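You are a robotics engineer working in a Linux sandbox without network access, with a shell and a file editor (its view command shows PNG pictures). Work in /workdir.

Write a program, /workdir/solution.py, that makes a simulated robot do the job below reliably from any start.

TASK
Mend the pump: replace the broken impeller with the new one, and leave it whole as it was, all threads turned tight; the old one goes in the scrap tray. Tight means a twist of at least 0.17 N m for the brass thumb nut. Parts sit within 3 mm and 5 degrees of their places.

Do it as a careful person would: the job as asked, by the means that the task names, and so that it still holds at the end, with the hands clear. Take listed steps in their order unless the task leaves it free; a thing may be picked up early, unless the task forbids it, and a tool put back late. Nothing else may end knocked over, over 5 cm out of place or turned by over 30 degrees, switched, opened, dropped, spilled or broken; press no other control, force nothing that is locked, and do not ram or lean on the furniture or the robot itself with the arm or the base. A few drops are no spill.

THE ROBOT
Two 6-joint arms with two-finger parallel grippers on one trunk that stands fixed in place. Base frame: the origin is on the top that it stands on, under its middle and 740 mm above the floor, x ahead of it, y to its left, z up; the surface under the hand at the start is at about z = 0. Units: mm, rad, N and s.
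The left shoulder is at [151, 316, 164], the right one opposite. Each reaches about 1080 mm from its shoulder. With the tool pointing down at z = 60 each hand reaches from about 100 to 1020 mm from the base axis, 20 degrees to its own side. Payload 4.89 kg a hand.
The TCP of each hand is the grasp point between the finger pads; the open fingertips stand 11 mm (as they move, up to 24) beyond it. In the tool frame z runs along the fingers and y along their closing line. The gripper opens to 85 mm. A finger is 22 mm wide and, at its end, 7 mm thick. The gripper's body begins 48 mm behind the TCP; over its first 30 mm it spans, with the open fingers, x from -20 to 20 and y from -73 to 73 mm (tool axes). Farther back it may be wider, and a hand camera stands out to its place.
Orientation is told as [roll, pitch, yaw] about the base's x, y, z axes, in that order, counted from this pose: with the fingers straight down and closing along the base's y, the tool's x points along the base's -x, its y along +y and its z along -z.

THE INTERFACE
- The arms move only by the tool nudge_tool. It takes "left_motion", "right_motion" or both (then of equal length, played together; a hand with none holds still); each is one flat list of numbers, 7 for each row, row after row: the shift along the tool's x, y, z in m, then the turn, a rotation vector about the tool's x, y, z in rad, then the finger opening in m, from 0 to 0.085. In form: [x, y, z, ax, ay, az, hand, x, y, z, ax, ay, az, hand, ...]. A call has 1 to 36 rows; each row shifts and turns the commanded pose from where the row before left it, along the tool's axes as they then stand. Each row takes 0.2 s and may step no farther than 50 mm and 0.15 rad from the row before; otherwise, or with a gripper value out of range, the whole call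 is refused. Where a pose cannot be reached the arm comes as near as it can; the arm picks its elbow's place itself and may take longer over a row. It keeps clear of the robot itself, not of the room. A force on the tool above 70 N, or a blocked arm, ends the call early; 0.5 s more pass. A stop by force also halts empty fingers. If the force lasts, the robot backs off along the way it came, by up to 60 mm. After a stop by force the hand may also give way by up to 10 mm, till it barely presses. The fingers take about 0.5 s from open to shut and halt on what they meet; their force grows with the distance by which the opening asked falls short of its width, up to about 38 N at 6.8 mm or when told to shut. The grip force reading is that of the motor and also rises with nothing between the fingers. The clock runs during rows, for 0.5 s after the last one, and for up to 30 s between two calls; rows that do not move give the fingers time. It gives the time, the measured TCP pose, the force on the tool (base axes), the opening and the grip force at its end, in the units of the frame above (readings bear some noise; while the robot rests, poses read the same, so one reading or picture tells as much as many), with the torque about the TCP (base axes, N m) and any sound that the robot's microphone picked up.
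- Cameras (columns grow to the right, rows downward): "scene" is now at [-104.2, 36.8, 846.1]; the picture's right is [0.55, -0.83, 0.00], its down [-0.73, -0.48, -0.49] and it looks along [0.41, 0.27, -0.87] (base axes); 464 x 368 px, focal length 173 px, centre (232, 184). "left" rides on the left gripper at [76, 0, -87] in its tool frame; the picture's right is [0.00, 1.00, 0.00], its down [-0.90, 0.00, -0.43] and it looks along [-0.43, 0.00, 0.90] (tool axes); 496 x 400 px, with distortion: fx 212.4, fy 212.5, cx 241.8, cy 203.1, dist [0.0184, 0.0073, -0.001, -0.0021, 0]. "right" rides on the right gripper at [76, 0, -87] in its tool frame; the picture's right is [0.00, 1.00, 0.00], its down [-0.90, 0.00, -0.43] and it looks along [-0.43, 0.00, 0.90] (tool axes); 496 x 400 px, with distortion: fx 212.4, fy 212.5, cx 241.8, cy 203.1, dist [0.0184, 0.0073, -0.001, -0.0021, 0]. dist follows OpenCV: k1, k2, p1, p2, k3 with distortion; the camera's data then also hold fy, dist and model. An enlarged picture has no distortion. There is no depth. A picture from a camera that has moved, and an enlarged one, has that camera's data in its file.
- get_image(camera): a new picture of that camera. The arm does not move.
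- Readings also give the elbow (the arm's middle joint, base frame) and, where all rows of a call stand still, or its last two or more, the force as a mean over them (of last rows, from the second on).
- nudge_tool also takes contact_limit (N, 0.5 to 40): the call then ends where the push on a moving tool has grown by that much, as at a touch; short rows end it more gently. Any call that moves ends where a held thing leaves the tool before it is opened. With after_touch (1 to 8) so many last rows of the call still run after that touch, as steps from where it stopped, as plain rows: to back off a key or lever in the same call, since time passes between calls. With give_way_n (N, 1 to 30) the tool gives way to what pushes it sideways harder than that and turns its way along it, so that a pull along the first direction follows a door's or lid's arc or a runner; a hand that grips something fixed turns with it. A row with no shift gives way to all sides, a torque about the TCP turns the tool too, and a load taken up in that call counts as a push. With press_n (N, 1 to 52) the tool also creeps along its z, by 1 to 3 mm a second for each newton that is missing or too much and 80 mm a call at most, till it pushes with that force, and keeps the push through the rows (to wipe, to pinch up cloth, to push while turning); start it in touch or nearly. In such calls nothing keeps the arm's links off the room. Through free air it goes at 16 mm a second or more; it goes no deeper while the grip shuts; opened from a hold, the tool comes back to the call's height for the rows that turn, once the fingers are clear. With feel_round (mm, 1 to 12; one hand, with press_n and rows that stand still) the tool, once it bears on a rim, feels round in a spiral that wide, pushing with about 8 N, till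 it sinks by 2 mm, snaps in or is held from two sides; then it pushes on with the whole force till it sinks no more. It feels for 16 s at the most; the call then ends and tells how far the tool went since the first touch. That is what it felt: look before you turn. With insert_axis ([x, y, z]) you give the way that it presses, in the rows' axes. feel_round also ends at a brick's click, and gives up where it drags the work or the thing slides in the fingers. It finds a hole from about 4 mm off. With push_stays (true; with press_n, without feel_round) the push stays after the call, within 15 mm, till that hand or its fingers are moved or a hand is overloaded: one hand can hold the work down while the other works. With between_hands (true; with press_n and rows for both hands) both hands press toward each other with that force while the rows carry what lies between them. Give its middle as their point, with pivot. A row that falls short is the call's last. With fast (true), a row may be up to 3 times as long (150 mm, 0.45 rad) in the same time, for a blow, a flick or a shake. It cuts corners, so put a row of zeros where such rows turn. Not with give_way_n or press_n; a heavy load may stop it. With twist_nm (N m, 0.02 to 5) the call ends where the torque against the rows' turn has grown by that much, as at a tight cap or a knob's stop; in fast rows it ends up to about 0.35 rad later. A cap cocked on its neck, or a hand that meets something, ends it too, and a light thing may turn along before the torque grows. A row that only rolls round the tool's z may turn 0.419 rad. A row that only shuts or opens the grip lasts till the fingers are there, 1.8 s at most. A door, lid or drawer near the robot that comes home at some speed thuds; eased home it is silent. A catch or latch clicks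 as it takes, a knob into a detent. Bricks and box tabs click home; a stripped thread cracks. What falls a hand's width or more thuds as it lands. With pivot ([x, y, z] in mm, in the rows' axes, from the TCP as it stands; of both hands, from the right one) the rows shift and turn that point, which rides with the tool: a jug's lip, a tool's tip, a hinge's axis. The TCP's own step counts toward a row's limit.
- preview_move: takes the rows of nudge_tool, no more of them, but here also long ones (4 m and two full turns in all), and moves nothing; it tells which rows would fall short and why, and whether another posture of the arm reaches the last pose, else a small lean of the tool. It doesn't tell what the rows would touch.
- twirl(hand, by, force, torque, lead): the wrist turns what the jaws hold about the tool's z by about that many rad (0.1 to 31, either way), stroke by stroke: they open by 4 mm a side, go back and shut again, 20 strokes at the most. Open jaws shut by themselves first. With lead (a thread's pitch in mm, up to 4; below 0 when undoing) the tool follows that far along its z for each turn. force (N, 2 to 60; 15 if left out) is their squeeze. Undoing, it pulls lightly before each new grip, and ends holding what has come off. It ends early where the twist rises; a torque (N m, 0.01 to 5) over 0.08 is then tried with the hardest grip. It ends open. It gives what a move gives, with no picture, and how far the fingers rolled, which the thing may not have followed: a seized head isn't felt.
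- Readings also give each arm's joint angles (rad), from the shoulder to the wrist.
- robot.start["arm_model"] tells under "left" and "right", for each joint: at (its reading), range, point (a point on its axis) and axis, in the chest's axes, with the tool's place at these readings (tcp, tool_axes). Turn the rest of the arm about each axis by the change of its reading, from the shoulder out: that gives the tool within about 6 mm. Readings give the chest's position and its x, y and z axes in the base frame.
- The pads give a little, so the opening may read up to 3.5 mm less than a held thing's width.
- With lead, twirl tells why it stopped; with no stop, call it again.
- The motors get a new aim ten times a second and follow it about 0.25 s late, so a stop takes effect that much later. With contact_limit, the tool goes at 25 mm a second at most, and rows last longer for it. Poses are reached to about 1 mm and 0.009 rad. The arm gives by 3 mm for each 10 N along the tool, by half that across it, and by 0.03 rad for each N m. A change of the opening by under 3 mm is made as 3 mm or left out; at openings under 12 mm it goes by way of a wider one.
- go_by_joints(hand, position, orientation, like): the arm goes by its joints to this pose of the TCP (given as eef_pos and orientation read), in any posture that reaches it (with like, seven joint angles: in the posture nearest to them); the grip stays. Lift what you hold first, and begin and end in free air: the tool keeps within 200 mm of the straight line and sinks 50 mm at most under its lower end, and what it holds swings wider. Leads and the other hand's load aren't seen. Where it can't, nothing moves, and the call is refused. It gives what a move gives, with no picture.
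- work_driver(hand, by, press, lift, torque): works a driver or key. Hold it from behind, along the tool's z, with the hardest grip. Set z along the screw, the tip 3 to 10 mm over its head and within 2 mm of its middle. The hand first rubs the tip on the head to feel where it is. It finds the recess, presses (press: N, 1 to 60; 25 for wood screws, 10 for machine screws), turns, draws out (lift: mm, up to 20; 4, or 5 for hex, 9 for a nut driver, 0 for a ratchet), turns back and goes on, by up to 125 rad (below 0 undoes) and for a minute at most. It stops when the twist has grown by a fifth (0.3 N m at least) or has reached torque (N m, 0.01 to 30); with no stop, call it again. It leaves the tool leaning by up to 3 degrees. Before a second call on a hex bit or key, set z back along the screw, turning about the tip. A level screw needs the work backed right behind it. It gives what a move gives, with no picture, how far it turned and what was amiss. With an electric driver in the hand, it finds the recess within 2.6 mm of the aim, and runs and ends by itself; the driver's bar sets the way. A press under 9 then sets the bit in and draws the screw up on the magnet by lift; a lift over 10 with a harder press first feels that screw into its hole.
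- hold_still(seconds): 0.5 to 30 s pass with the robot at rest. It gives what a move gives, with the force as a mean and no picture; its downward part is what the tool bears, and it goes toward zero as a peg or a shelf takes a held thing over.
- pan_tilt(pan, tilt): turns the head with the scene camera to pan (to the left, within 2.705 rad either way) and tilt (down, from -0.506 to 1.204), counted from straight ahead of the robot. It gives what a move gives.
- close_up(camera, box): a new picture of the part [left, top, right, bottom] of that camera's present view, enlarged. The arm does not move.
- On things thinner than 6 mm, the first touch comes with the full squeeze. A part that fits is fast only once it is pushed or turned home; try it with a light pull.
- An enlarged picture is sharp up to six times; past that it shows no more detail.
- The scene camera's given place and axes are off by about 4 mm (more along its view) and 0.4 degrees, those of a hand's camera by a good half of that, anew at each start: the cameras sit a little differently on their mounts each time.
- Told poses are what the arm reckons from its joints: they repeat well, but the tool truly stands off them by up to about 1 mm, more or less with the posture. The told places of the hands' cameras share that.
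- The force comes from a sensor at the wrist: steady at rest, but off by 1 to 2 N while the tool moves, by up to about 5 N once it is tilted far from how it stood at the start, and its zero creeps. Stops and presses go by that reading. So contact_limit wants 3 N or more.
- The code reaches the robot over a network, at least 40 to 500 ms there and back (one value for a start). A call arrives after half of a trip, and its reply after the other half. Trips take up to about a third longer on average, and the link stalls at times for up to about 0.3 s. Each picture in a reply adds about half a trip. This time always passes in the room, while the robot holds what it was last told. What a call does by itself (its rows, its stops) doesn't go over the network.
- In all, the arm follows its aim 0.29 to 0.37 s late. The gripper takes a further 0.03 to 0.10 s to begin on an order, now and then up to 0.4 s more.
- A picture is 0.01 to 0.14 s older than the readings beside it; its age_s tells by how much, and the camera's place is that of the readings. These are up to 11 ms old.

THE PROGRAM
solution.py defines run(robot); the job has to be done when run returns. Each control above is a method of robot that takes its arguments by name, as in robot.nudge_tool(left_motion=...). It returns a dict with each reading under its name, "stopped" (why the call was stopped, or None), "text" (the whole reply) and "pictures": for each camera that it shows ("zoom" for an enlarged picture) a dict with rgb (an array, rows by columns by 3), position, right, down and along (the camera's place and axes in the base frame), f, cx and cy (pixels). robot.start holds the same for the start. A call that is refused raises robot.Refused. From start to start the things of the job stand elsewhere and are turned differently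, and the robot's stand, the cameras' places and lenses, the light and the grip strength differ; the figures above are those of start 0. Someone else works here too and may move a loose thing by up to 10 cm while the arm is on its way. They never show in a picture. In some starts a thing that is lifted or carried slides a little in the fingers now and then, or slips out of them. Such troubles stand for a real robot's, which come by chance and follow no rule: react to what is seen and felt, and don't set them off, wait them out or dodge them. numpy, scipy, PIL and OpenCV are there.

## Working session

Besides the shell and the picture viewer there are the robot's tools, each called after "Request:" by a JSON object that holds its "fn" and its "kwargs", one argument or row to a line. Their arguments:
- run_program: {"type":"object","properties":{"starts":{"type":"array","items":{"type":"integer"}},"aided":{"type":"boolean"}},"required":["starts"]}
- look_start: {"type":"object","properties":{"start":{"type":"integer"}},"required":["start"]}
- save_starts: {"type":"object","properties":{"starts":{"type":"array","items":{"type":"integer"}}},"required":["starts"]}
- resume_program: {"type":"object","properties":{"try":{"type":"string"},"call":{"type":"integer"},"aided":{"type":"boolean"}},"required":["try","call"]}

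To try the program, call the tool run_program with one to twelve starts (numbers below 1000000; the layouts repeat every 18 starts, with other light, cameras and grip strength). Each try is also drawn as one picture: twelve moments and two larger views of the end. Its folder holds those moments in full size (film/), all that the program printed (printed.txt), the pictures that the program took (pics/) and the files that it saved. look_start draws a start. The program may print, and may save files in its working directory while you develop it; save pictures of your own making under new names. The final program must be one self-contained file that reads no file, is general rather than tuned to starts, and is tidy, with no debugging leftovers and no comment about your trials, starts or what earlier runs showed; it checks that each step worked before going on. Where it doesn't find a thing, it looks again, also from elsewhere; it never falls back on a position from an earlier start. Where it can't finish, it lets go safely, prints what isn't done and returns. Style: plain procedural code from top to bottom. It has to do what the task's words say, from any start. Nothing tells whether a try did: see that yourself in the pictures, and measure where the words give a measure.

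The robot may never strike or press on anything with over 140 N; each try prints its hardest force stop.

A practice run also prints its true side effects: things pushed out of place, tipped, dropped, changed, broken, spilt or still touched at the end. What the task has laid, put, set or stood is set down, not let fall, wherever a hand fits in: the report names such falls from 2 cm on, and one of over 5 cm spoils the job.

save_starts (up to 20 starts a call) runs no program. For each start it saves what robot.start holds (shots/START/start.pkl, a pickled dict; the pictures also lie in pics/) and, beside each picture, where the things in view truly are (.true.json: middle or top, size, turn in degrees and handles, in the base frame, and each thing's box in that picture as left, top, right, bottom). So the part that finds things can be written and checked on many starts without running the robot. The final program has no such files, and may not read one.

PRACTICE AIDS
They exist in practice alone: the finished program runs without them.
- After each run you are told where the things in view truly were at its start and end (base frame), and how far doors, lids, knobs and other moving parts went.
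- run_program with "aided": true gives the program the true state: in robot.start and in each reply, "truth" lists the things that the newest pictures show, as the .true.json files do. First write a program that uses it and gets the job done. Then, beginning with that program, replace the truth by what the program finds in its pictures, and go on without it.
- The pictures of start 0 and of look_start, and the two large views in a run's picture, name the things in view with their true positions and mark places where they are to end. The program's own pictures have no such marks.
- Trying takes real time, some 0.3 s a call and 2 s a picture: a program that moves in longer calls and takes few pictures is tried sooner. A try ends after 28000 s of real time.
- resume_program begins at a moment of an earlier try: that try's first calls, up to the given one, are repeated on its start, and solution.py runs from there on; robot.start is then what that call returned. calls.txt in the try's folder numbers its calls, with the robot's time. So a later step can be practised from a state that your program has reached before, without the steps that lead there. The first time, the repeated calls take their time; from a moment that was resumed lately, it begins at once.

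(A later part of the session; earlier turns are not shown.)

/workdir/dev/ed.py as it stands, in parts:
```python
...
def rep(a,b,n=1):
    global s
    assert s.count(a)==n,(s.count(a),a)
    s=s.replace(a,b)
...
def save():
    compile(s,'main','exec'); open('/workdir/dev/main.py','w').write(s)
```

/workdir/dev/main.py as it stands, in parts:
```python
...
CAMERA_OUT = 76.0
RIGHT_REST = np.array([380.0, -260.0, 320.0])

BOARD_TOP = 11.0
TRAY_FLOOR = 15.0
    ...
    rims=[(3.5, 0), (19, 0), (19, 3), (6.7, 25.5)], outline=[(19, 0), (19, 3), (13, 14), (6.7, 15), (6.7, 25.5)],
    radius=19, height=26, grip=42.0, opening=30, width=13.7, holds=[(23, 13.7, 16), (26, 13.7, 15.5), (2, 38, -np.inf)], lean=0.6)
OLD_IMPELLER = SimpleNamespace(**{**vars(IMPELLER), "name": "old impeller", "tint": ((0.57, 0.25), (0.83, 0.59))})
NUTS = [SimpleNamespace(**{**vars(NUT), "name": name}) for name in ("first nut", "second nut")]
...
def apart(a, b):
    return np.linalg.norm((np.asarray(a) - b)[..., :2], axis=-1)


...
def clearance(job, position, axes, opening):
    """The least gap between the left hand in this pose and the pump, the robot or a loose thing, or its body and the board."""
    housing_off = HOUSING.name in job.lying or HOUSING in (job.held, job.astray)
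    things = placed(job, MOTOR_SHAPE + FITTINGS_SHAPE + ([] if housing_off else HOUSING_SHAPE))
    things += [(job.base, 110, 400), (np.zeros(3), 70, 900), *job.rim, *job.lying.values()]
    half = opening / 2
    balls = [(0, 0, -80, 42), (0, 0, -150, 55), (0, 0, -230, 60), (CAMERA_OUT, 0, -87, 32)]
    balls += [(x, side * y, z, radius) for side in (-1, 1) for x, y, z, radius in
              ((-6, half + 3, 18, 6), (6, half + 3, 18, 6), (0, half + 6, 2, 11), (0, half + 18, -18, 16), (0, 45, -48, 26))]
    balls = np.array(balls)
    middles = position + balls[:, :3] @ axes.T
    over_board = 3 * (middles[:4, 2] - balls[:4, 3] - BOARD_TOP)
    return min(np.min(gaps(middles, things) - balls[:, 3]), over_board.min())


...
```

```bash
cd /workdir; sed -n 790,1245p dev/main.py
```

```text
def likely_middles(job, pics, part, around):
    """Where the part may be, on the table or on the pump, by most of three pictures; the likeliest first."""
    size = max(part.rims)[0]
    places = np.array([grid(at(around, z), 300, size / 5) for z in np.arange(part.height / 2 + 9, 165, 0.7 * size)])
    scores = np.sort([[blob_scores(pic, level, part, size / 5) for level in places] for pic in pics], axis=0)
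    scores = 0.3 * scores[0] + 0.7 * scores[1]
    scores[2:] *= apart(places[2:], job.shaft) < 70 + size
    scores *= (apart(places, job.base) > 200) & (apart(places, np.zeros(3)) > 70)
    found = []
    while scores.max() > 0.3 and len(found) < 3:
        middle = places[np.unravel_index(scores.argmax(), scores.shape)]
        scores[np.linalg.norm(places - middle, axis=-1) < 3 * size] = 0
        if not is_taken(job, part, middle):
            found.append(middle)
    return found


def views_of(job, part, middle):
    """Enlarged pictures of a place: from above, and aslant from two sides that the pump does not hide."""
    z = max(180, middle[2] + 110)
    slant = 0.7 * (z + 87 - middle[2])
    inward = bearing(job.shaft - middle)
    pics = []
    for out, wish in ((slant, inward - 0.9), (0, inward), (slant, inward + 0.9)):
        places = {yaw: at(middle + (CAMERA_OUT - out) * way(yaw), z) for yaw in ALL_ROUND}
        yaw = max(places, key=lambda yaw: ease(job, places[yaw], yaw, 85) - 8 * abs(wrap(yaw - wish)))
        travel(job, places[yaw], yaw, pause=2)
        pics.append(close_up(job, middle, 3 * max(part.rims)[0]))
    return pics


def sketch(view, part, middle, axis):
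    """The edges and the patch of tint that the part would show in a view of 128 by 128 pixels."""
    u, v = project(view, ring_points(part, part.rims, middle, axis))
    tangents = np.roll(u + 1j * v, 1, 1) - np.roll(u + 1j * v, -1, 1)
    edges = np.zeros((128, 128), np.complex64)
    np.add.at(edges, (np.int32(v + 0.5), np.int32(u + 0.5)), -np.exp(2j * np.angle(tangents)) / u.size)
    rings = np.int32(np.dstack(project(view, ring_points(part, part.outline, middle, axis))) + 0.5)
    body = np.zeros((128, 128), np.float32)
    for pair in zip(rings, rings[1:]):
        cv2.fillConvexPoly(body, cv2.convexHull(np.vstack(pair)), 1)
    halo = cv2.dilate(body, np.ones((11, 11))) - body
    return edges, (body / body.sum() - halo / halo.sum()) / 2


def fit_pose(pics, part, guess):
    """Try the part in all directions and at all places near the guess; give the best score, middle and axis."""
    step = max(part.rims)[0] / 22
    middles = guess + 1.5 * step * np.mgrid[-18:19, -18:19, -18:19].reshape(3, -1).T
    views = []
    for pic in pics:
        along = unit(guess - pic["position"])
        right = unit(np.cross(pic["down"], along))
        view = with_frame({"f": np.linalg.norm(guess - pic["position"]) / step, "cx": 64, "cy": 64},
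                          pic["position"], np.column_stack([right, np.cross(along, right), along]))
        colours = top_view(pic, guess + grid(np.zeros(3), 64 * step, step)[:128, :128] @ frame_of(view).T)
        gy, gx = np.gradient(np.log(colours + 20), axis=(0, 1))
        edges = ((gx + 1j * gy) ** 2).sum(2) / ((gx * gx + gy * gy).sum(2) + 0.04 ** 2)
        u, v = np.int32(np.round(project(view, middles)) - 64) % 128
        views.append((view, fft2(np.complex64([edges, has_tint(colours, part.tint)])), v * 128 + u))
    best = (0.0, guess, UP)
    for z, angle in zip(np.linspace(-1, 1, 1500), np.pi * (3 - np.sqrt(5)) * np.arange(1500)):
        axis = np.sqrt(1 - z * z) * way(angle) + z * UP
        scores = np.mean([ifft2((spectra * fft2(sketch(view, part, guess, axis)).conj()).sum(0)).real.ravel()[shifts]
                          for view, spectra, shifts in views], axis=0)
        if scores.max() > best[0]:
            best = (scores.max(), middles[scores.argmax()], axis)
    return best


def search(job, part):
    """Look for a part round the hand, then ever farther round the pump; give its middle and its axis."""
    viewpoints = [pose(job)[0], job.shaft] + [job.shaft + radius * way(job.along + angle)
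                                              for radius, angles in ((250, ALL_ROUND[::4]), (520, ALL_ROUND[::2])) for angle in angles]
    move(job, pose(job)[0] + 40 * UP, pose(job)[1])
    job.opening["left"] = 85
    seen = []
    for around in viewpoints:
        if around[0] < 200 or not in_reach(job, around):
            continue
        pics = []
        for yaw in arm_swing(job, around) + np.array([-2.1, 0, 2.1]) * (-1 if wrist_angle(job) > 0 else 1):
            travel(job, at(around - 50 * way(yaw), 270), yaw, pause=1)
            pics.append(picture(job))
        for guess in likely_middles(job, pics, part, around):
            if any(np.linalg.norm(guess - other) < 8 for other in seen):
                continue
            seen.append(guess)
            views = views_of(job, part, guess)
            score, middle, axis = fit_pose(views, part, fit_pose(views, part, guess)[1])
            if score > 0.6 and not is_taken(job, part, middle):
                return middle, axis
    raise Trouble(f"the {part.name} is nowhere to be seen")


def plan_grips(job, part, middle, axis):
    """The grips on a part that lies anyhow, each with the lean of the tool that then brings it nearest to upright."""
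    floor = ring_points(part, part.outline, middle, axis)[..., 2].min()
    fingers = np.array([(side * x, 0, z) for side in (-1, 1) for x, z in ((HALF_FINGER, TIP), (20, -48))])
    plans = []
    for (z, width, ledge), yaw, lean in product(part.holds, ALL_ROUND + bearing(axis), LEANS):
        askew, tilt = abs(axis @ way(yaw + np.pi / 2)), np.arctan2(axis @ way(yaw), axis[2])
        point = middle + (z - part.height / 2) * axis
        axes, cos, sin, spare = upright(yaw, lean), np.cos(lean), abs(np.sin(lean)), point[2] - floor - 1.5
        depth = min(5.0, spare / (cos + sin))
        side = max(0.0, depth * cos + HALF_FINGER * sin - spare) / max(sin, 0.1)
        position = point - axes @ [-np.sign(axes[2, 0]) * side, 0, TIP - depth]
        if askew > 0.2 or depth < 2 or np.min((position + fingers @ axes.T - middle) @ axis) + part.height / 2 < ledge:
            continue
        after = np.clip(lean + tilt, LEANS[0], part.lean)
        left = abs(lean + tilt - after)
        opening = width + (14 if part is not HOUSING else 22)
        merit = ease(job, position, yaw, opening, lean) - 20 * left - 6 * abs(lean + tilt) - 10 * askew + 2 * depth
        plans.append(SimpleNamespace(merit=merit, start=position - 50 * axes[:, 2], position=position, yaw=yaw, lean=lean,
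                                     after=after, left=left, width=width, opening=opening))
    return plans


def take_best(job, plans):
    """Go to the start of the best plan that the arm can follow to its position."""
    for plan in sorted((plan for plan in plans if plan.merit > -90), key=lambda plan: -plan.merit)[:25]:
        axes = upright(plan.yaw, plan.lean)
        job.opening["left"] = plan.opening
        travel(job, at(plan.position - WRIST_BACK * axes[:, 2], HIGH), plan.yaw)
        path = [pose(job), (at(plan.start, HIGH), axes), (plan.start, axes), (plan.position, axes)]
        rows = [row for start, end in zip(path, path[1:]) for row in line_rows(start, end, 1000)]
        if "every row is in reach" in job.robot.preview_move(left_motion=motion_of(job, rows))["text"]:
            move(job, *path[1], pause=1)
            if play(job, line_rows(pose(job), path[2], 10.0), contact_limit=6):
                raise Trouble("something is in the way of the hand")
            return plan
    raise Trouble(f"the hand finds no way to handle the {job.astray.name} as it lies")


def stand_up(job, part, middle, axis):
    """Pick a part up as it lies, turn it as far toward upright as the hand can, and set it on the board."""
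    plan = take_best(job, plan_grips(job, part, middle, axis))
    axes = upright(plan.yaw, plan.lean)
    play(job, rest_rows(2) + line_rows(pose(job), (plan.position, axes), 3.0), contact_limit=4)
    if np.linalg.norm(pose(job)[0] - plan.position) > 4:
        move(job, plan.start, axes)
        raise Trouble(f"something is in the way of the grip on the {part.name}")
    grip(job, part, plan.width)
    inside = (middle - pose(job)[0]) @ axes
    if middle[2] < FLANGE_TOP and apart(middle, job.shaft) < 70 + part.radius:
        lift(job, 14, 40 * unit(at(middle - job.shaft, 0)))
    lift(job, 50)
    spot = free_spot(job, part)
    landings = []
    for yaw in ALL_ROUND:
        position = spot + part.height / 2 * UP - upright(yaw, plan.after) @ inside
        merit = ease(job, position + 5 * UP, yaw, plan.opening, plan.after)
        landings.append(SimpleNamespace(merit=merit, start=position + (part.radius + 10) * UP, position=position, yaw=yaw,
                                        lean=plan.after, opening=0))
    landing = take_best(job, landings)
    if feel_down(job, landing.position[2] - 12, near=100) is None:
        raise Trouble(f"the {part.name} does not meet the board")
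    set_fingers(job, plan.opening + 6)
    position, axes = pose(job)
    move(job, position - 50 * axes[:, 2], axes, step=10.0)
    if plan.left < 0.3:
        note_place(job, part, spot)


def recover(job):
    """Bring the part that has gone astray back to stand on the board."""
    part = job.astray
    rounds = 0
    while part.name not in job.lying:
        rounds += 1
        if rounds > 4:
            raise Trouble(f"the {part.name} does not stay upright")
        middle, axis = search(job, part)
        studs = [which for which in (0, 1) if apart(middle, stud_place(job, which, 0)) < 4 and middle[2] > EAR_TOP]
        if part in NUTS and studs and axis[2] > 0.95:
            unscrew_nut(job, part, studs[0])
            lay_aside(job)
        else:
            stand_up(job, part, middle, axis)
    job.astray = None


# ---------------------------------------------------------------- taking the pump apart

def unscrew_nut(job, nut, which):
    foot = measure(job, nut, stud_place(job, which, EAR_TOP))
    job.opening["left"] = nut.opening
    travel(job, foot + (nut.grip + 25) * UP, arm_swing(job, foot) - WRIST_LIMIT)
    settle(job, foot + nut.grip * UP, tool_yaw(job))
    free, still = push(job), twist(job)
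    risen = foot[2]
    for _ in range(14):
        grip(job, nut)
        play(job, roll_rows(-STROKE) + rest_rows(2))
        if abs(twist(job) - still) < 0.1:
            risen += PITCH * STROKE / (2 * np.pi)
        if risen > THREAD_START - 0.5:
            play(job, rise_rows(job, 4, 2.0) + rest_rows(3))
            if push(job) - free > -2.5:
                return lift(job)
            play(job, rise_rows(job, -4, 2.0))
        job.held, job.opening["left"] = None, nut.opening - 2
        play(job, rest_rows(2) + rise_rows(job, min(risen, THREAD_START) + nut.grip - height(job), 2.0) + roll_rows(STROKE))
    raise Trouble(f"the {nut.name} does not come off")


def take_nut_off(job, which):
    if NUTS[which].name not in job.lying:
        unscrew_nut(job, NUTS[which], which)
        lay_aside(job)


def take_housing_off(job):
    if HOUSING.name in job.lying:
        return
    foot = measure(job, HOUSING, at(job.shaft, FLANGE_TOP))
    job.opening["left"] = HOUSING.opening
    travel(job, foot + (HOUSING.grip + 30) * UP, job.heading)
    settle(job, foot + HOUSING.grip * UP, job.heading)
    grip(job, HOUSING)
    lift(job, STUD_TOP + 4 - FLANGE_TOP)
    lay_aside(job)


def hold_motor(job):
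    """Lean the right fingertips on the flange, either side of the nearer stud."""
    inward = job.heading if way(job.heading) @ way(job.along) > 0 else job.heading + np.pi
    axes = upright(inward, np.pi / 4)
    touch = at(job.shaft - 42 * way(inward), FLANGE_TOP) - axes @ [11, 0, 24]
    back = touch - 80 * axes[:, 2] + 6 * UP
    job.opening["right"] = 24
    job.retreat = [(RIGHT_REST, upright(0))]
    for position in (back + 90 * UP, back):
        move(job, position, axes, "right", step=30.0)
        job.retreat.append((position, axes))
    move(job, touch + 6 * UP, axes, "right", step=30.0)
    free = push(job, "right")
    if not play(job, rise_rows(job, -12, 1.0, "right"), "right", contact_limit=5):
        raise Trouble("the right hand does not meet the flange")
    for _ in range(8):
        if push(job, "right") - free > 22:
            return
        play(job, rise_rows(job, -2, 1.0, "right") + rest_rows(2), "right")
    raise Trouble("the right hand cannot hold the motor down")


def release_motor(job):
    if job.retreat:
        play(job, rise_rows(job, 20, 5.0, "right"), "right")
    while job.retreat:
        move(job, *job.retreat[-1], "right", step=30.0)
        job.retreat.pop()


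def pull_old_impeller(job):
    job.shaft = at(measure(job, SEAL, at(job.shaft, FLANGE_TOP)), 0)
    hub = at(job.shaft, FLANGE_TOP + OLD_IMPELLER.grip)
    job.opening["left"] = OLD_IMPELLER.opening
    travel(job, at(hub, safe_height(job)), job.along + np.pi)
    hold_motor(job)
    yaw = tool_yaw(job)
    move(job, hub + 12 * UP, step=20.0)
    settle(job, hub, yaw)
    free = push(job)
    grip(job, OLD_IMPELLER)
    for _ in range(16):
        play(job, rise_rows(job, 2, 1.0) + rest_rows(2))
        if height(job) > hub[2] + 7 and push(job) - free > -3:
            lift(job)
            return release_motor(job)
    play(job, rise_rows(job, GIVE * (push(job) - free), 2.0))
    set_fingers(job, OLD_IMPELLER.opening)
    raise Trouble("the old impeller does not come off")


def see_tray(job, around):
    travel(job, at(around + 50 * way(job.along), 220), job.along, pause=1)
    return spot_tray(job, picture(job), around)


def scrap_old_impeller(job):
    if OLD_IMPELLER.name in job.lying:
        fetch(job, OLD_IMPELLER)
    else:
        pull_old_impeller(job)
    last = [] if job.tray is None else [job.tray]
    for around in 2 * last + [job.shaft + a * way(job.along) for a in (220, 100, -200)]:
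        if see_tray(job, around) and put_down(job, job.tray, clear_yaw(job, job.tray, OLD_IMPELLER)):
            foot = job.tray
            if not see_tray(job, foot) or apart(job.tray, foot) > 20:
                raise Trouble("the old impeller is not in the tray")
            return
    raise Trouble("the scrap tray is not found")


# ---------------------------------------------------------------- putting it together

def fit_impeller(job):
    seat = at(measure(job, SEAL, at(job.shaft, FLANGE_TOP)), FLANGE_TOP)
    job.shaft = at(seat, 0)
    points = fetch(job, IMPELLER)
    travel(job, seat + (35 + IMPELLER.grip) * UP, job.heading)
    settle(job, seat + 26 * UP, job.heading, points[0])
    free = push(job)
    touch = feel_down(job, seat[2] + points[0, 2] - 3, near=18)
    if touch is None or touch - points[0, 2] > seat[2] + 11:
        raise Trouble("the new impeller does not go onto the shaft")
    for _ in range(14):
        play(job, rise_rows(job, -2, 1.0) + rest_rows(2))
        if "snap" in job.reading["text"] or push(job) - free > 45:
            break
    play(job, rise_rows(job, GIVE * (push(job) - free), 2.0) + rest_rows(2))
    for _ in range(6):
        play(job, rise_rows(job, 1.5, 1.0) + rest_rows(2))
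        if push(job) - free < -6:
            break
    else:
        raise Trouble("the new impeller does not hold on the shaft")
    play(job, rise_rows(job, GIVE * (push(job) - free), 2.0))
    set_fingers(job, IMPELLER.opening)


def slide_on(job, tip, yaw, points, seat):
    """Lower the held part over the tip of a stud, or of both, until its foot bears at the height of the seat."""
    middle = points.mean(0)
    for _ in range(3):
        settle(job, tip + 4 * UP, yaw, middle, within=0.35)
        check_hold(job, points)
        over = height(job)
        touch = feel_down(job, seat + middle[2] - 8, near=60, limit=5)
        if touch is not None and touch - middle[2] < seat + 1.7:
            return
        play(job, rise_rows(job, over - height(job), 2.0))
    raise Trouble(f"the {job.held.name} does not go down over the thread")


def fit_housing(job):
    take_studs(job, measure_stud(job, 0), measure_stud(job, 1))
    points = fetch(job, HOUSING)
    yaw = job.heading - bearing(upright(0) @ (points[0] - points[1]))
    travel(job, at(job.shaft, safe_height(job)), yaw)
    slide_on(job, (stud_place(job, 0, STUD_TOP) + stud_place(job, 1, STUD_TOP)) / 2, yaw, points, FLANGE_TOP)
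    set_fingers(job, HOUSING.opening)


def screw_nut_down(job, nut):
    for _ in range(12):
        if play(job, rise_rows(job, -PITCH, 1.0) + roll_rows(STROKE) + rest_rows(1), twist_nm=0.12):
            return
        job.held, job.opening["left"] = None, nut.opening - 2
        play(job, rest_rows(2) + roll_rows(-STROKE))
        grip(job, nut)
    set_fingers(job, nut.opening)
    raise Trouble(f"the {nut.name} does not take the thread")


def tighten_nut(job, nut):
    """Turn on slowly until the twist is well over tight, and let go without turning back."""
    set_fingers(job, nut.opening - 2)
    play(job, roll_rows(wrist_angle(job) - 2.0))
    settle(job, at(pose(job)[0], EAR_TOP + nut.grip), tool_yaw(job))
    still = twist(job)
    grip(job, nut)
    firm = 0
    for _ in range(45):
        play(job, roll_rows(0.08, 0.04) + rest_rows(2))
        firm += twist(job) - still > TIGHT + 0.02
        if twist(job) - still > 1.5 * TIGHT or firm > 3:
            return set_fingers(job, nut.opening)
    set_fingers(job, nut.opening)
    raise Trouble(f"the {nut.name} does not get tight")


def fit_nut(job, which):
    nut = NUTS[which]
    tip = measure_stud(job, which)
    points = fetch(job, nut)
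    travel(job, at(tip, safe_height(job)), arm_swing(job, tip) + WRIST_LIMIT)
    slide_on(job, tip, tool_yaw(job), points, THREAD_START)
    job.astray = nut
    screw_nut_down(job, nut)
    tighten_nut(job, nut)
    if abs(measure(job, nut, stud_place(job, which, EAR_TOP))[2] - EAR_TOP) > 1.2:
        raise Trouble(f"the {nut.name} is not down on the housing")
    job.astray = None


# ---------------------------------------------------------------- the job

def new_job(robot):
    job = SimpleNamespace(robot=robot, reading=robot.start, opening={"left": 85, "right": 85}, held=None, astray=None,
                          retreat=[], tray=None, rim=[], level=0.0, lens=np.zeros(7), gains=np.ones(3), lying={},
                          base=at(robot.start["arm_model"]["left"]["point"][0], 0))
    position, axes = pose(job)
    camera = robot.start["pictures"]["left"]
    job.mount = (axes.T @ (camera["position"] - position), axes.T @ frame_of(camera))
    return job


def look_round(job):
    move(job, RIGHT_REST, upright(0), "right")
    find_pump(job)
    take_level(job)
    calibrate(job)
    survey(job)


def empty_hands(job):
    release_motor(job)
    if job.held:
        lay_aside(job)


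def keep_trying(job, step):
    """Do a step; after trouble, bring the part in hand or astray back to the board and begin the step again."""
    for tries_left in range(7, -1, -1):
        try:
            empty_hands(job)
            if job.astray:
                recover(job)
            return step(job)
        except Trouble as trouble:
            if not tries_left:
                raise
            print(f"Trying again: {trouble}.")


STEPS = [
    ("find the pump", look_round),
    ("take the first nut off", lambda job: take_nut_off(job, 0)),
    ("take the second nut off", lambda job: take_nut_off(job, 1)),
    ("take the housing off", take_housing_off),
    ("put the old impeller in the tray", scrap_old_impeller),
    ("press the new impeller on", fit_impeller),
    ("put the housing back", fit_housing),
    ("screw the first nut tight", lambda job: fit_nut(job, 0)),
    ("screw the second nut tight", lambda job: fit_nut(job, 1)),
]


def run(robot):
    job = new_job(robot)
    for index, (_, step) in enumerate(STEPS):
        try:
            keep_trying(job, step)
        except (Trouble, robot.Refused) as trouble:
            print(f"Stopped: {trouble}. Not done: {', '.join(name for name, _ in STEPS[index:])}.")
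            break
    else:
        print("The pump is mended.")
    try:
        empty_hands(job)
        travel(job, at(pose(job)[0], 300), tool_yaw(job))
    except (Trouble, robot.Refused) as trouble:
        print(f"The hands are not clear: {trouble}.")
```

```bash
cd /workdir; ls runs | tail -20; cat dev/rs.sh dev/lg.sh; cat dev/wrap.py; cat dev/throw.py; cat dev/build.py
```

```text
021_start9
022_start0
022_start1
022_start17
022_start2
022_start3
022_start4
022_start5
022_start7
022_start8
022_start9
023_start0
024_start0
024_start1
024_start10
024_start17
024_start3
024_start5
024_start6
024_start9
#!/bin/bash
# rs.sh TRY [max lines]: the story of the recoveries in a try
python3 - "$@" <<'P'
import sys,re
L=open(f'/workdir/runs/{sys.argv[1]}/log.txt').read().split('\n'); n=int(sys.argv[2]) if len(sys.argv)>2 else 60
skip=int(sys.argv[3]) if len(sys.argv)>3 else 0
last={}; out=[]; part=None; call=''
N={'first nut':'brass thumb nut','second nut':'brass thumb nut','housing':'pump housing','old impeller':'broken impeller','new impeller':'new impeller'}
rnd=lambda s: re.sub(r'\s+',' ',re.sub(r'(-?\d+\.\d\d)\d+',r'\1',s.replace('np.float64','').replace('np.float32','').replace('array','')))
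for l in L:
    m=re.match(r'\s+TRUE (.*?) (\[.*)',l)
    if m: last[m[1]]=m[2].replace('.0','')
    if l.startswith('#'): call=l.split()[0]
    if l.startswith(('THROWN','RECOVERED','PRINT')): out.append(call+' '+l[:110])
    m=re.match(r'\s+= take_best \[\] (.*)',l)
    if m: out.append(f'{call}  best '+re.sub(r'start=.*?\]\), |namespace|position=|[()]|, width.*','',rnd(m[1]))[:130])
    m=re.match(r'\s+= (search|plan_grip) \[.(.*?).\] (.*)',l)
    if m: out.append(f'{call}  {m[1]} {rnd(m[3])[:150]}'+(f'  TRUE {last.get(N[m[2]])}' if m[1]=='search' else ''))
print('\n'.join(out[skip:skip+n]))
P
#!/bin/bash
# lg.sh try from-pattern [lines] [width]
grep -v "fit_edge" /workdir/runs/$1/log.txt | sed -n "/$2/,\$p" | head -${3:-80} | sed 's/np.float64//g; s/array//g; s/stopped in row//; s/the force on the tool changed.*/touch/' | cut -c1-${4:-230}


# ================= practice-only logging =================
import pickle as _pk, traceback as _tb, inspect as _ins
np.set_printoptions(precision=2, suppress=True, linewidth=250)
_LOG = open("log.txt", "w")
def _log(*a): print(*a, file=_LOG, flush=True)
_print = print
def print(*a, **k):
    if k: return _print(*a, **k)
    _print(*a); _print("PRINT", *a, file=_LOG, flush=True)
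def _stack(): return ">".join(f.function for f in _ins.stack(0)[::-1] if f.function in globals() and not f.function.startswith("_") and f.function not in ("run", "play", "keep_trying"))
class _Robot:
    def __init__(s, r): s._r = r; s.start = r.start; s.Refused = r.Refused; s.n = _FIRST_CALL; s.seen = {}
    def __getattr__(s, name):
        def call(**k):
            s.n += 1
            r = getattr(s._r, name)(**k)
            if "left_eef_pos" in r:
                h = "right" if "right_motion" in k else "left"
                t = r["text"].split("\n"); i = [j for j, l in enumerate(t) if l.startswith("head pan")]
                extra = [l for l in (t[i[0] + 1:] if i else []) if l.strip() and "mean force" not in l and not l.startswith("stopped") and not l.startswith("truth")]
                opts = {a: b for a, b in k.items() if "motion" not in a}
                _log(f"#{s.n} t={r['t']} {_stack()} {h[0]} n={len(k.get(h + '_motion', [])) // 7} {opts or ''} p={r[h + '_eef_pos']} o={r[h + '_orientation']} F={r.get(h + '_mean force', r[h + '_contact_force'])} Tz={r[h + '_wrist_torque'][2]} op={r[h + '_opening']} j6={r[h + '_joint angles'][6]} {('STOP ' + str(r["stopped"])[:260]) if r['stopped'] else ''} {str(extra)[:200] if extra else ''}")
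            else:
                _log(f"#{s.n} {_stack()} {name}")
            count = {}
            for t in r.get("truth", []):
                if "centre" not in t: continue
                key = t["name"]; val = (tuple(t["centre"]), t.get("yaw"), t.get("tilt"))
                count.setdefault(key, []).append(val)
            for key, vals in count.items():
                if any(v not in s.seen.get(key, []) for v in vals): _log("        TRUE", key, vals); s.seen[key] = vals
            return r
        return call
def _spy(name):
    f = globals()[name]
    def g(*a, **k):
        out = f(*a, **k)
        _log("      =", name, [x.name for x in a if hasattr(x, "circles")], out)
        return out
    globals()[name] = g
for _n in _SPY: _spy(_n)
_real_run, _real_new = run, new_job
def _stepper(i, name, f):
    def g(job):
        if i < _FROM: return
        if i >= _UNTIL: return
        _pk.dump({k: v for k, v in vars(job).items() if k not in ("robot", "reading")}, open(f"job{i}.pkl", "wb"))
        _log(f"==== step {i} {name} after call {job.robot.n}; level {job.level:.2f} lens {job.lens * [1, 1, 1, 1e3, 1e3, 1e3, 1e3]} shaft {getattr(job, 'shaft', None)} heading {getattr(job, 'heading', 0):.4f}", {k: v[0] for k, v in job.lying.items()})
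        try: f(job)
        except Trouble: raise
        except Exception:
            _log(_tb.format_exc()); raise
    return g
STEPS[:] = [(n, _stepper(i, n, f)) for i, (n, f) in enumerate(STEPS)]
def new_job(robot):
    if _STATE is None: return _real_new(robot)
    import base64, zlib
    state = _pk.loads(zlib.decompress(base64.b64decode(_STATE)))
    robot.start = {**robot.start, "pictures": {"left": state.pop("_pic")}}
    job = SimpleNamespace(robot=robot, reading=robot.start, **state)
    if job.held: job.held = [p for p in (*NUTS, HOUSING, IMPELLER, OLD_IMPELLER) if p.name == job.held.name][0]
    if not hasattr(job, "map") or job.map is None: job.map = grid(job._mapc, 330, 3.0)
    return job
def run(robot):
    _real_run(_Robot(robot))
# practice: let parts fall anyhow, then recover them
import pickle as _p2
_KEYS = []
_rng = None
_DATA = []
def _small(pic): return {**pic, "rgb": np.uint8(np.clip(pic["rgb"], 0, 255))}
_lm, _fp = likely_middles, fit_pose
def likely_middles(job, pics, part, around):
    out = _lm(job, pics, part, around)
    _DATA.append(dict(tag="over", part=part.name, pics=[_small(p) for p in pics], around=around, shaft=job.shaft, heading=job.heading, lying=dict(job.lying), true=dict(job.robot.seen)))
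    _p2.dump(_DATA, open("search.pkl", "wb")); _fp.job = job
    return out
def fit_pose(pics, part, guess):
    out = _fp(pics, part, guess)
    if not _DATA or _DATA[-1].get("id") != id(pics):
        _DATA.append(dict(tag="zoom", id=id(pics), part=part.name, pics=[_small(p) for p in pics], guess=guess, true=dict(_fp.job.robot.seen)))
        _p2.dump(_DATA, open("search.pkl", "wb"))
    return out
def _let_fall(job, mode):
    global _rng
    if _rng is None: _rng = np.random.default_rng(int(abs(job.lens[0]) * 1e6) + _SEED)
    part = job.held
    if mode == "any": mode = _rng.choice(["pump", "lean", "lean"])
    if mode == "pump":
        place = job.shaft + _rng.uniform(-60, 60) * way(job.along) + _rng.uniform(-35, 35) * way(job.along + np.pi / 2)
        travel(job, at(place, safe_height(job)), tool_yaw(job))
    else:
        place = free_spot(job, part) + at(_rng.uniform(-15, 15, 2), 0)
        place = at(place, part.radius + _rng.uniform(45, 80)); lean = _rng.uniform(-1.45, -1.1); job.astray = part
        take_best(job, [SimpleNamespace(merit=ease(job, place, yaw, 50, lean) + _rng.uniform(0, 10), yaw=yaw, lean=lean, opening=0, start=place, position=place) for yaw in ALL_ROUND])
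    set_fingers(job, part.opening + 10)
    job.astray = part
    _log("THROWN", part.name, mode)
    move(job, pose(job)[0] + 40 * UP, pose(job)[1], pause=4)
def _throw(part, mode="any"):
    def step(job):
        if getattr(job, "tkey", None) is not step.__dict__.setdefault("k", len(_KEYS)): job.thrown = []; job.tkey = step.k; _KEYS.append(0)
        if part.name not in job.thrown:
            fetch(job, part); job.thrown.append(part.name)
            _let_fall(job, mode)
            raise Trouble("(thrown)")
        _log("RECOVERED", part.name)
    return ("throw " + part.name, step)
def _old(job):
    if OLD_IMPELLER.name in job.lying: return
    pull_old_impeller(job); lay_aside(job)
_outer = keep_trying
_SEED = 1
STEPS[:] = STEPS[:2] + [_throw(NUTS[0]), _throw(IMPELLER)] + STEPS[2:4] + [_throw(HOUSING), ("old", _old), _throw(OLD_IMPELLER), _throw(NUTS[1], "lean"), STEPS[4]]
"""build.py [until] [try step] : main.py + practice logging -> solution.py"""
import sys,pickle,base64,zlib,re,json,numpy as np
until=int(sys.argv[1]) if len(sys.argv)>1 else 99
state,frm,first=None,0,0
if len(sys.argv)>3:
    d='/workdir/runs/'+sys.argv[2]; frm=int(sys.argv[3])
    st=pickle.load(open(f'{d}/job{frm}.pkl','rb'))
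    st['_mapc']=st['map'][110,110].copy(); st['map']=None
    pic=pickle.load(open('/workdir/shots/%d/start.pkl'%(int(d.split('start')[-1])%18),'rb'))['pictures']['left']
    try:
        j=json.load(open(f'{d}/pics/000_left.json')); pic.update({k:j[k] for k in('f','fy','cx','cy','dist')})
    except Exception as e: pass
    pic['rgb']=np.zeros_like(pic['rgb']); st['_pic']=pic
    state=base64.b64encode(zlib.compress(pickle.dumps(st))).decode()
    first=int(re.search(rf'==== step {frm} .* after call (\d+)',open(f'{d}/log.txt').read()).group(1))
    print('resume at call',first)
import os
main=open('/workdir/dev/main.py').read()
if os.environ.get('X'): main+='\n'+open('/workdir/dev/'+os.environ['X']+'.py').read()
spy=[n for n in 'locate fit_edge measure measure_stud feel_down spot_pump spot_part spot_tray free_spot find_board held_points clear_yaw ears_of'.split()+open('/workdir/dev/spy.txt').read().split() if f'def {n}(' in main]
open('/workdir/solution.py','w').write(main+f'\n_UNTIL={until}\n_FROM={frm}\n_FIRST_CALL={first}\n_SPY={spy}\n_STATE={state!r}\n'+open('/workdir/dev/wrap.py').read())
```

```bash
cd /workdir; dev/rs.sh 024_start9 30; grep -n "fingers missed" runs/024_start9/log.txt | head -3; awk '/^#15[0-9] |^#16[0-2] /' runs/024_start9/log.txt | cut -c1-260; grep "TRUE new imp" runs/024_start9/log.txt | tail -12
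```

```text
#70  best merit=24.72, yaw=4.45, lean=-1.38, opening=0, [248.57, 195.52, 71.74]
#71 THROWN first nut lean
#72 PRINT Trying again: (thrown).
#85  search (([246.34, 192.8 , 22.53]), ([ 0.05, 0.07, -1. ]))  TRUE [((247, 193, 20), 179, 180), ((315, 266, 116), -135, 0)]
#89  best merit=-30.64, [246.99, 189.55, 39.62], yaw=4.84, lean=0.17, after=-1.22, left=1.68
#98  best merit=-8.12, [269.97, 185.31, 18.94], yaw=6.02, lean=-1.22, opening=0
#114  search (([252.68, 183.42, 24.43]), ([-0.96, 0.29, -0.03]))  TRUE [((252, 184, 24), -105, 90), ((315, 266, 116), -135, 0)]
#118  best merit=12.82, [246.24, 185.37, 42.65], yaw=5.98, lean=0.17, after=-1.22, left=0.20
#125  best merit=-0.60, [270.63, 184.38, 29.49], yaw=6.02, lean=-1.22, opening=0
#128 RECOVERED first nut
#139 THROWN new impeller pump
#140 PRINT Trying again: (thrown).
#153  search (([362.51, 394.61, 31.41]), ([-0.81, -0.58, -0.02]))  TRUE [((363, 393, 29), 126, 90)]
#157  best merit=-13.34, [376.61, 404.73, 49.15], yaw=0.62, lean=-0.34, after=-1.22, left=0.72
#160 PRINT Trying again: the fingers missed the new impeller.
#173  search (([361.21, 394.51, 31.41]), ([-0.81, -0.58, -0.02]))  TRUE [((362, 393, 29), 127, 90)]
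#177  best merit=-13.94, [375.31, 404.63, 49.15], yaw=0.62, lean=-0.34, after=-1.22, left=0.72
#180 PRINT Trying again: the fingers missed the new impeller.
#193  search (([360.71, 394.31, 28.82]), ([-0.78, -0.62, 0.05]))  TRUE [((361, 394, 29), 129, 90)]
#197  best merit=-11.65, [371.82, 403.18, 46.59], yaw=0.67, lean=-0.17, after=-1.22, left=0.47
#200 PRINT Trying again: the fingers missed the new impeller.
#213  search (([360.11, 393.52, 30.12]), ([-0.78, -0.62, 0.05]))  TRUE [((361, 394, 29), 129, 90)]
#217  best merit=-12.64, [371.22, 402.39, 47.89], yaw=0.67, lean=-0.17, after=-1.22, left=0.47
#220 PRINT Trying again: the fingers missed the new impeller.
#233  search (([360.41, 393.62, 28.82]), ([-0.76, -0.65, -0.07]))  TRUE [((360, 394, 29), 130, 90)]
#237  best merit=-13.98, [371.22, 402.83, 47.9 ], yaw=0.70, lean=-0.17, after=-1.22, left=0.59
#240 PRINT Trying again: the fingers missed the new impeller.
#253  search (([360.7 , 393.21, 28.82]), ([-0.76, -0.65, -0.07]))  TRUE [((360, 393, 29), 130, 90)]
#257  best merit=-14.20, [371.51, 402.42, 47.9 ], yaw=0.70, lean=-0.17, after=-1.22, left=0.59
#260 PRINT Trying again: the fingers missed the new impeller.
314:PRINT Trying again: the fingers missed the new impeller.
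342:PRINT Trying again: the fingers missed the new impeller.
368:PRINT Trying again: the fingers missed the new impeller.
#150 t=366.1 recover>search>views_of>travel>arrive l n=8  p=[345.5, 323.9, 180.6] o=[0.0, -0.003, -1.84] F=[-0.37, -0.36, 0.63] Tz=-0.01 op=85.2 j6=-1.979  
#151 recover>search>views_of>close_up close_up
#152 t=369.2 recover>search>views_of>travel>arrive l n=10  p=[320.9, 471.7, 180.4] o=[0.0, 0.005, -1.04] F=[-0.71, 0.38, 0.62] Tz=-0.01 op=85.2 j6=-1.759  
#153 recover>search>views_of>close_up close_up
#154 t=377.5 recover>stand_up>take_best>travel>arrive l n=9  p=[444.9, 452.6, 240.7] o=[-0.001, 0.003, 0.619] F=[-1.0, -0.2, 0.2] Tz=0.0 op=52.4 j6=0.178  
#155 recover>stand_up>take_best preview_move
#156 t=379.4 recover>stand_up>take_best>move>arrive l n=4  p=[389.6, 414.7, 240.2] o=[-0.001, 0.347, 0.623] F=[0.9, -0.8, -1.2] Tz=-0.08 op=52.4 j6=0.162  
#157 t=385.9 recover>stand_up>take_best l n=15 {'contact_limit': 6} p=[390.1, 415.0, 96.1] o=[-0.001, 0.347, 0.623] F=[1.2, -1.6, -0.7] Tz=-0.1 op=52.4 j6=0.161  
#158 t=390.6 recover>stand_up l n=19 {'contact_limit': 4} p=[376.6, 404.7, 50.1] o=[-0.001, 0.347, 0.623] F=[1.6, -1.8, -0.7] Tz=-0.14 op=52.4 j6=0.169  
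#159 t=392.2 recover>stand_up>grip>set_fingers l n=3  p=[376.5, 404.7, 50.1] o=[-0.004, 0.35, 0.622] F=[1.6, -1.52, -0.99] Tz=-0.13 op=35.2 j6=0.168  
#160 t=393.8 recover>stand_up>grip>set_fingers l n=3  p=[376.5, 404.7, 50.1] o=[-0.004, 0.351, 0.623] F=[1.66, -1.45, -1.06] Tz=-0.13 op=52.0 j6=0.168  
#161 t=394.9 recover>search>move>arrive l n=1  p=[377.0, 404.7, 90.2] o=[-0.003, 0.349, 0.621] F=[0.5, -1.4, -1.5] Tz=-0.1 op=52.0 j6=0.168  
#162 t=398.7 recover>search>travel>arrive l n=15  p=[416.0, 374.6, 269.8] o=[0.003, 0.0, 2.494] F=[-0.5, 0.7, -0.1] Tz=-0.01 op=84.8 j6=2.236  
        TRUE new impeller [((280.0, 96.0, 34.0), -116.0, 0)]
        TRUE new impeller [((354.0, 348.0, 156.0), -116.0, 1)]
        TRUE new impeller [((363.0, 393.0, 29.0), 126.0, 90)]
        TRUE new impeller [((362.0, 393.0, 29.0), 127.0, 90)]
        TRUE new impeller [((361.0, 394.0, 29.0), 128.0, 89)]
        TRUE new impeller [((361.0, 394.0, 29.0), 129.0, 90)]
        TRUE new impeller [((360.0, 394.0, 29.0), 129.0, 89)]
        TRUE new impeller [((360.0, 394.0, 29.0), 130.0, 90)]
        TRUE new impeller [((360.0, 393.0, 29.0), 130.0, 90)]
        TRUE new impeller [((360.0, 393.0, 29.0), 130.0, 89)]
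        TRUE new impeller [((360.0, 393.0, 29.0), 131.0, 90)]
        TRUE new impeller [((360.0, 391.0, 29.0), 128.0, 90)]
```

```bash
cd /workdir; dev/rs.sh 024_start10 100 | tail -40; python3 dev/fit2.py 024 2>&1 | tail -80
```

```text
#161  best merit=19.79, [248.66, 127.34, 42.03], yaw=1.57, lean=0.04, opening=0
#164 RECOVERED first nut
#177  best merit=25.54, yaw=5.75, lean=-1.37, opening=0, [157.85, 134.61, 73.73]
#178 THROWN new impeller lean
#179 PRINT Trying again: (thrown).
#192  search (([114.22, 174.29, 24.59]), ([0., 0., 1.]))  TRUE [((114, 174, 24), -35, 0)]
#196  best merit=28.84, [111.42, 172.68, 52.91], yaw=0.52, lean=0.17, after=0.17, left=0.0
#203  best merit=19.79, [166.9 , 138.32, 52.92], yaw=0.52, lean=0.17, opening=0
#206 RECOVERED new impeller
#268  best merit=28.79, yaw=0.26, lean=-1.40, opening=0, [405.83, 402.66, 131.79]
#269 THROWN housing lean
#270 PRINT Trying again: (thrown).
#283  search (([397.03, 520.25, 37.45]), ([ 0.86, -0.34, -0.39]))  TRUE [((389, 512, 31), 90, 118)]
#287  best merit=22.19, [431.31, 506.79, 38. ], yaw=-0.37, lean=-1.04, after=0.92, left=0.0
#294  best merit=16.53, [405.1 , 412.07, 75.43], yaw=5.23, lean=0.92, opening=0
#298 RECOVERED housing
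#342  best merit=29.44, yaw=0.0, lean=-1.17, opening=0, [134.17, 70.4 , 81.1 ]
#343 THROWN old impeller lean
#344 PRINT Trying again: (thrown).
#363  search (([66.02, 30.51, 36.6 ]), ([ 0.66, -0.03, 0.75]))  TRUE [((49, 31, 18), 121, 132)]
#367  best merit=7.09, [86.32, 32.78, 60.55], yaw=3.36, lean=0.69, after=-0.01, left=0.0
#370 PRINT Trying again: the fingers missed the old impeller.
#383  search (([67.83, 19.8 , 35.3 ]), ([ 0.47, -0.21, 0.85]))  TRUE [((54, 24, 15), 136, 137)]
#387  best merit=2.30, [82.47, 13.22, 62.52], yaw=2.71, lean=0.52, after=-0.02, left=0.0
#390 PRINT Trying again: the fingers missed the old impeller.
#403  search (([67.83, 19.8 , 35.3 ]), ([ 0.47, -0.21, 0.85]))  TRUE [((54, 24, 15), 136, 137)]
#407  best merit=2.31, [82.47, 13.22, 62.52], yaw=2.71, lean=0.52, after=-0.02, left=0.0
#410 PRINT Trying again: the fingers missed the old impeller.
#423  search (([68.09, 19.97, 33.66]), ([ 0.55, -0.2 , 0.81]))  TRUE [((54, 24, 15), 136, 137)]
#427  best merit=3.17, [84.06, 14.33, 60.29], yaw=2.80, lean=0.52, after=-0.10, left=0.0
#430 PRINT Trying again: the fingers missed the old impeller.
#443  search (([67.83, 19.8 , 36.6 ]), ([ 0.47, -0.21, 0.85]))  TRUE [((54, 24, 15), 135, 137)]
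#447  best merit=2.30, [82.47, 13.22, 63.81], yaw=2.71, lean=0.52, after=-0.02, left=0.0
#450 PRINT Trying again: the fingers missed the old impeller.
#463  search (([67.83, 19.8 , 35.3 ]), ([ 0.47, -0.21, 0.85]))  TRUE [((54, 24, 15), 136, 137)]
#467  best merit=2.30, [82.47, 13.22, 62.52], yaw=2.71, lean=0.52, after=-0.02, left=0.0
#470 PRINT Trying again: the fingers missed the old impeller.
#483  search (([69.64, 19.28, 34. ]), ([ 0.62, -0.16, 0.76]))  TRUE [((54, 23, 15), 135, 137)]
#487  best merit=5.27, [89.71, 17.2 , 58.18], yaw=3.14, lean=0.69, after=0.01, left=0.0
#490 PRINT Stopped: the fingers missed the old impeller. Not done: throw old impeller, throw second nut, put the ol
TRUE  024_start5/ second nut   0.61 edge [12. 45. 33.] tint [60. 67. 50.] at [161. 133.  24.] guess off 3 err 0 tilt 88/90
TRUE  024_start0/ housing      0.61 edge [34. 44. 24.] tint [51. 62. 40.] at [432. 176.  48.] guess off 18 err 5 tilt 86/90
TRUE  024_start10 housing      0.64 edge [46. 49. 54.] tint [23. 50. 16.] at [397. 520.  37.] guess off 11 err 13 tilt 113/118
TRUE  024_start3/ housing      0.68 edge [51. 40. 48.] tint [31. 61. 38.] at [588.  91.  29.] guess off 41 err 13 tilt 87/90
TRUE  024_start5/ old impeller 0.70 edge [45. 70. 57.] tint [ 6. 62. 11.] at [569. -10.  12.] guess off 26 err 1 tilt 3/0
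TRUE  024_start3/ first nut    0.74 edge [35. 55. 32.] tint [56. 77. 65.] at [298. 182.  24.] guess off 2 err 1 tilt 87/90
TRUE  024_start1/ housing      0.74 edge [47. 44. 55.] tint [43. 65. 37.] at [329. 502.  31.] guess off 15 err 13 tilt 130/132
TRUE  024_start9/ first nut    0.75 edge [34. 64. 17.] tint [55. 89. 75.] at [253. 183.  24.] guess off 3 err 1 tilt 92/90
TRUE  024_start17 housing      0.77 edge [48. 38. 49.] tint [64. 65. 63.] at [288. 459.  42.] guess off 19 err 13 tilt 123/125
TRUE  024_start5/ housing      0.77 edge [42. 54. 55.] tint [57. 64. 39.] at [373. 482.  42.] guess off 9 err 15 tilt 120/125
TRUE  024_start6/ housing      0.79 edge [47. 62. 47.] tint [45. 64. 51.] at [288. 378.  42.] guess off 16 err 12 tilt 0/0
false 024_start5/ old impeller 0.45 edge [ 1. 76.  9.] tint [36. 30. 22.] at [74. -7. 12.] guess off 32 err 495 tilt 96/0
false 024_start10 old impeller 0.47 edge [ 8. 61. 22.] tint [23. 33. 36.] at [100. -34.  23.] guess off 28 err 84 tilt 92/132
false 024_start5/ old impeller 0.48 edge [33. 63. 17.] tint [ 6. 39. 15.] at [326. -11.  11.] guess off 34 err 243 tilt 95/0
false 024_start5/ old impeller 0.67 edge [72. 16. 70.] tint [28. 17. 30.] at [ 87. -20.   8.] guess off 37 err 482 tilt 120/0
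false 024_start10 old impeller 0.69 edge [53. 20. 59.] tint [65.  6. 75.] at [68. 20. 34.] guess off 34 err 24 tilt 36/137
false 024_start10 old impeller 0.74 edge [56. 19. 72.] tint [56. 18. 80.] at [70. 19. 34.] guess off 8 err 25 tilt 40/137
false 024_start10 old impeller 0.76 edge [48. 26. 71.] tint [60. 23. 80.] at [68. 20. 35.] guess off 36 err 25 tilt 31/137
false 024_start10 old impeller 0.89 edge [51. 46. 71.] tint [53. 55. 79.] at [66. 31. 37.] guess off 13 err 25 tilt 42/132
53
```

```bash
cd /workdir; cat dev/ed.py; python3 - <<'P'
import sys; sys.path.insert(0,'/workdir/dev')
from ed import *
rep('''    radius=19, height=26, grip=42.0, opening=30, width=13.7, holds=[(23, 13.7, 16), (26, 13.7, 15.5), (2, 38, -np.inf)], lean=0.6)''',
'''    radius=19, height=26, grip=42.0, opening=30, width=13.7,
    holds=[(23, 13.7, 16), (26, 13.7, 15.5), (2, 36.2, -np.inf)], lean=0.6)''')
rep('''    scores *= (apart(places, job.base) > 200) & (apart(places, np.zeros(3)) > 70)
''','''    scores *= (apart(places, job.base) > 200) & (apart(places, MAST) > 100) & (places[..., 0] > 40)
''')
rep('''    things += [(job.base, 110, 400), (np.zeros(3), 70, 900), *job.rim''','''    things += [(job.base, 110, 400), (MAST, 70, 900), *job.rim''')
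rep('''RIGHT_REST = np.array([380.0, -260.0, 320.0])
''','''RIGHT_REST = np.array([380.0, -260.0, 320.0])
MAST = np.zeros(3)      # the foot of the head's mast
''')
save()
P
python3 dev/build.py; grep -n "MAST" dev/main.py; awk 'length>130' dev/main.py | wc -l;  awk 'length>120' dev/main.py | wc -l
```

```text
"""helpers for editing main.py"""
s=open('/workdir/dev/main.py').read()
def rep(a,b,n=1):
    global s
    assert s.count(a)==n,(s.count(a),a)
    s=s.replace(a,b)
def block(start,end,new):
    global s
    i=s.index(start); j=s.index(end,i) if end else len(s)
    s=s[:i]+new+s[j:]
def save():
    compile(s,'main','exec'); open('/workdir/dev/main.py','w').write(s)
33:MAST = np.zeros(3)      # the foot of the head's mast
297:    things += [(job.base, 110, 400), (MAST, 70, 900), *job.rim, *job.lying.values()]
800:    scores *= (apart(places, job.base) > 200) & (apart(places, MAST) > 100) & (places[..., 0] > 40)
1
16
```

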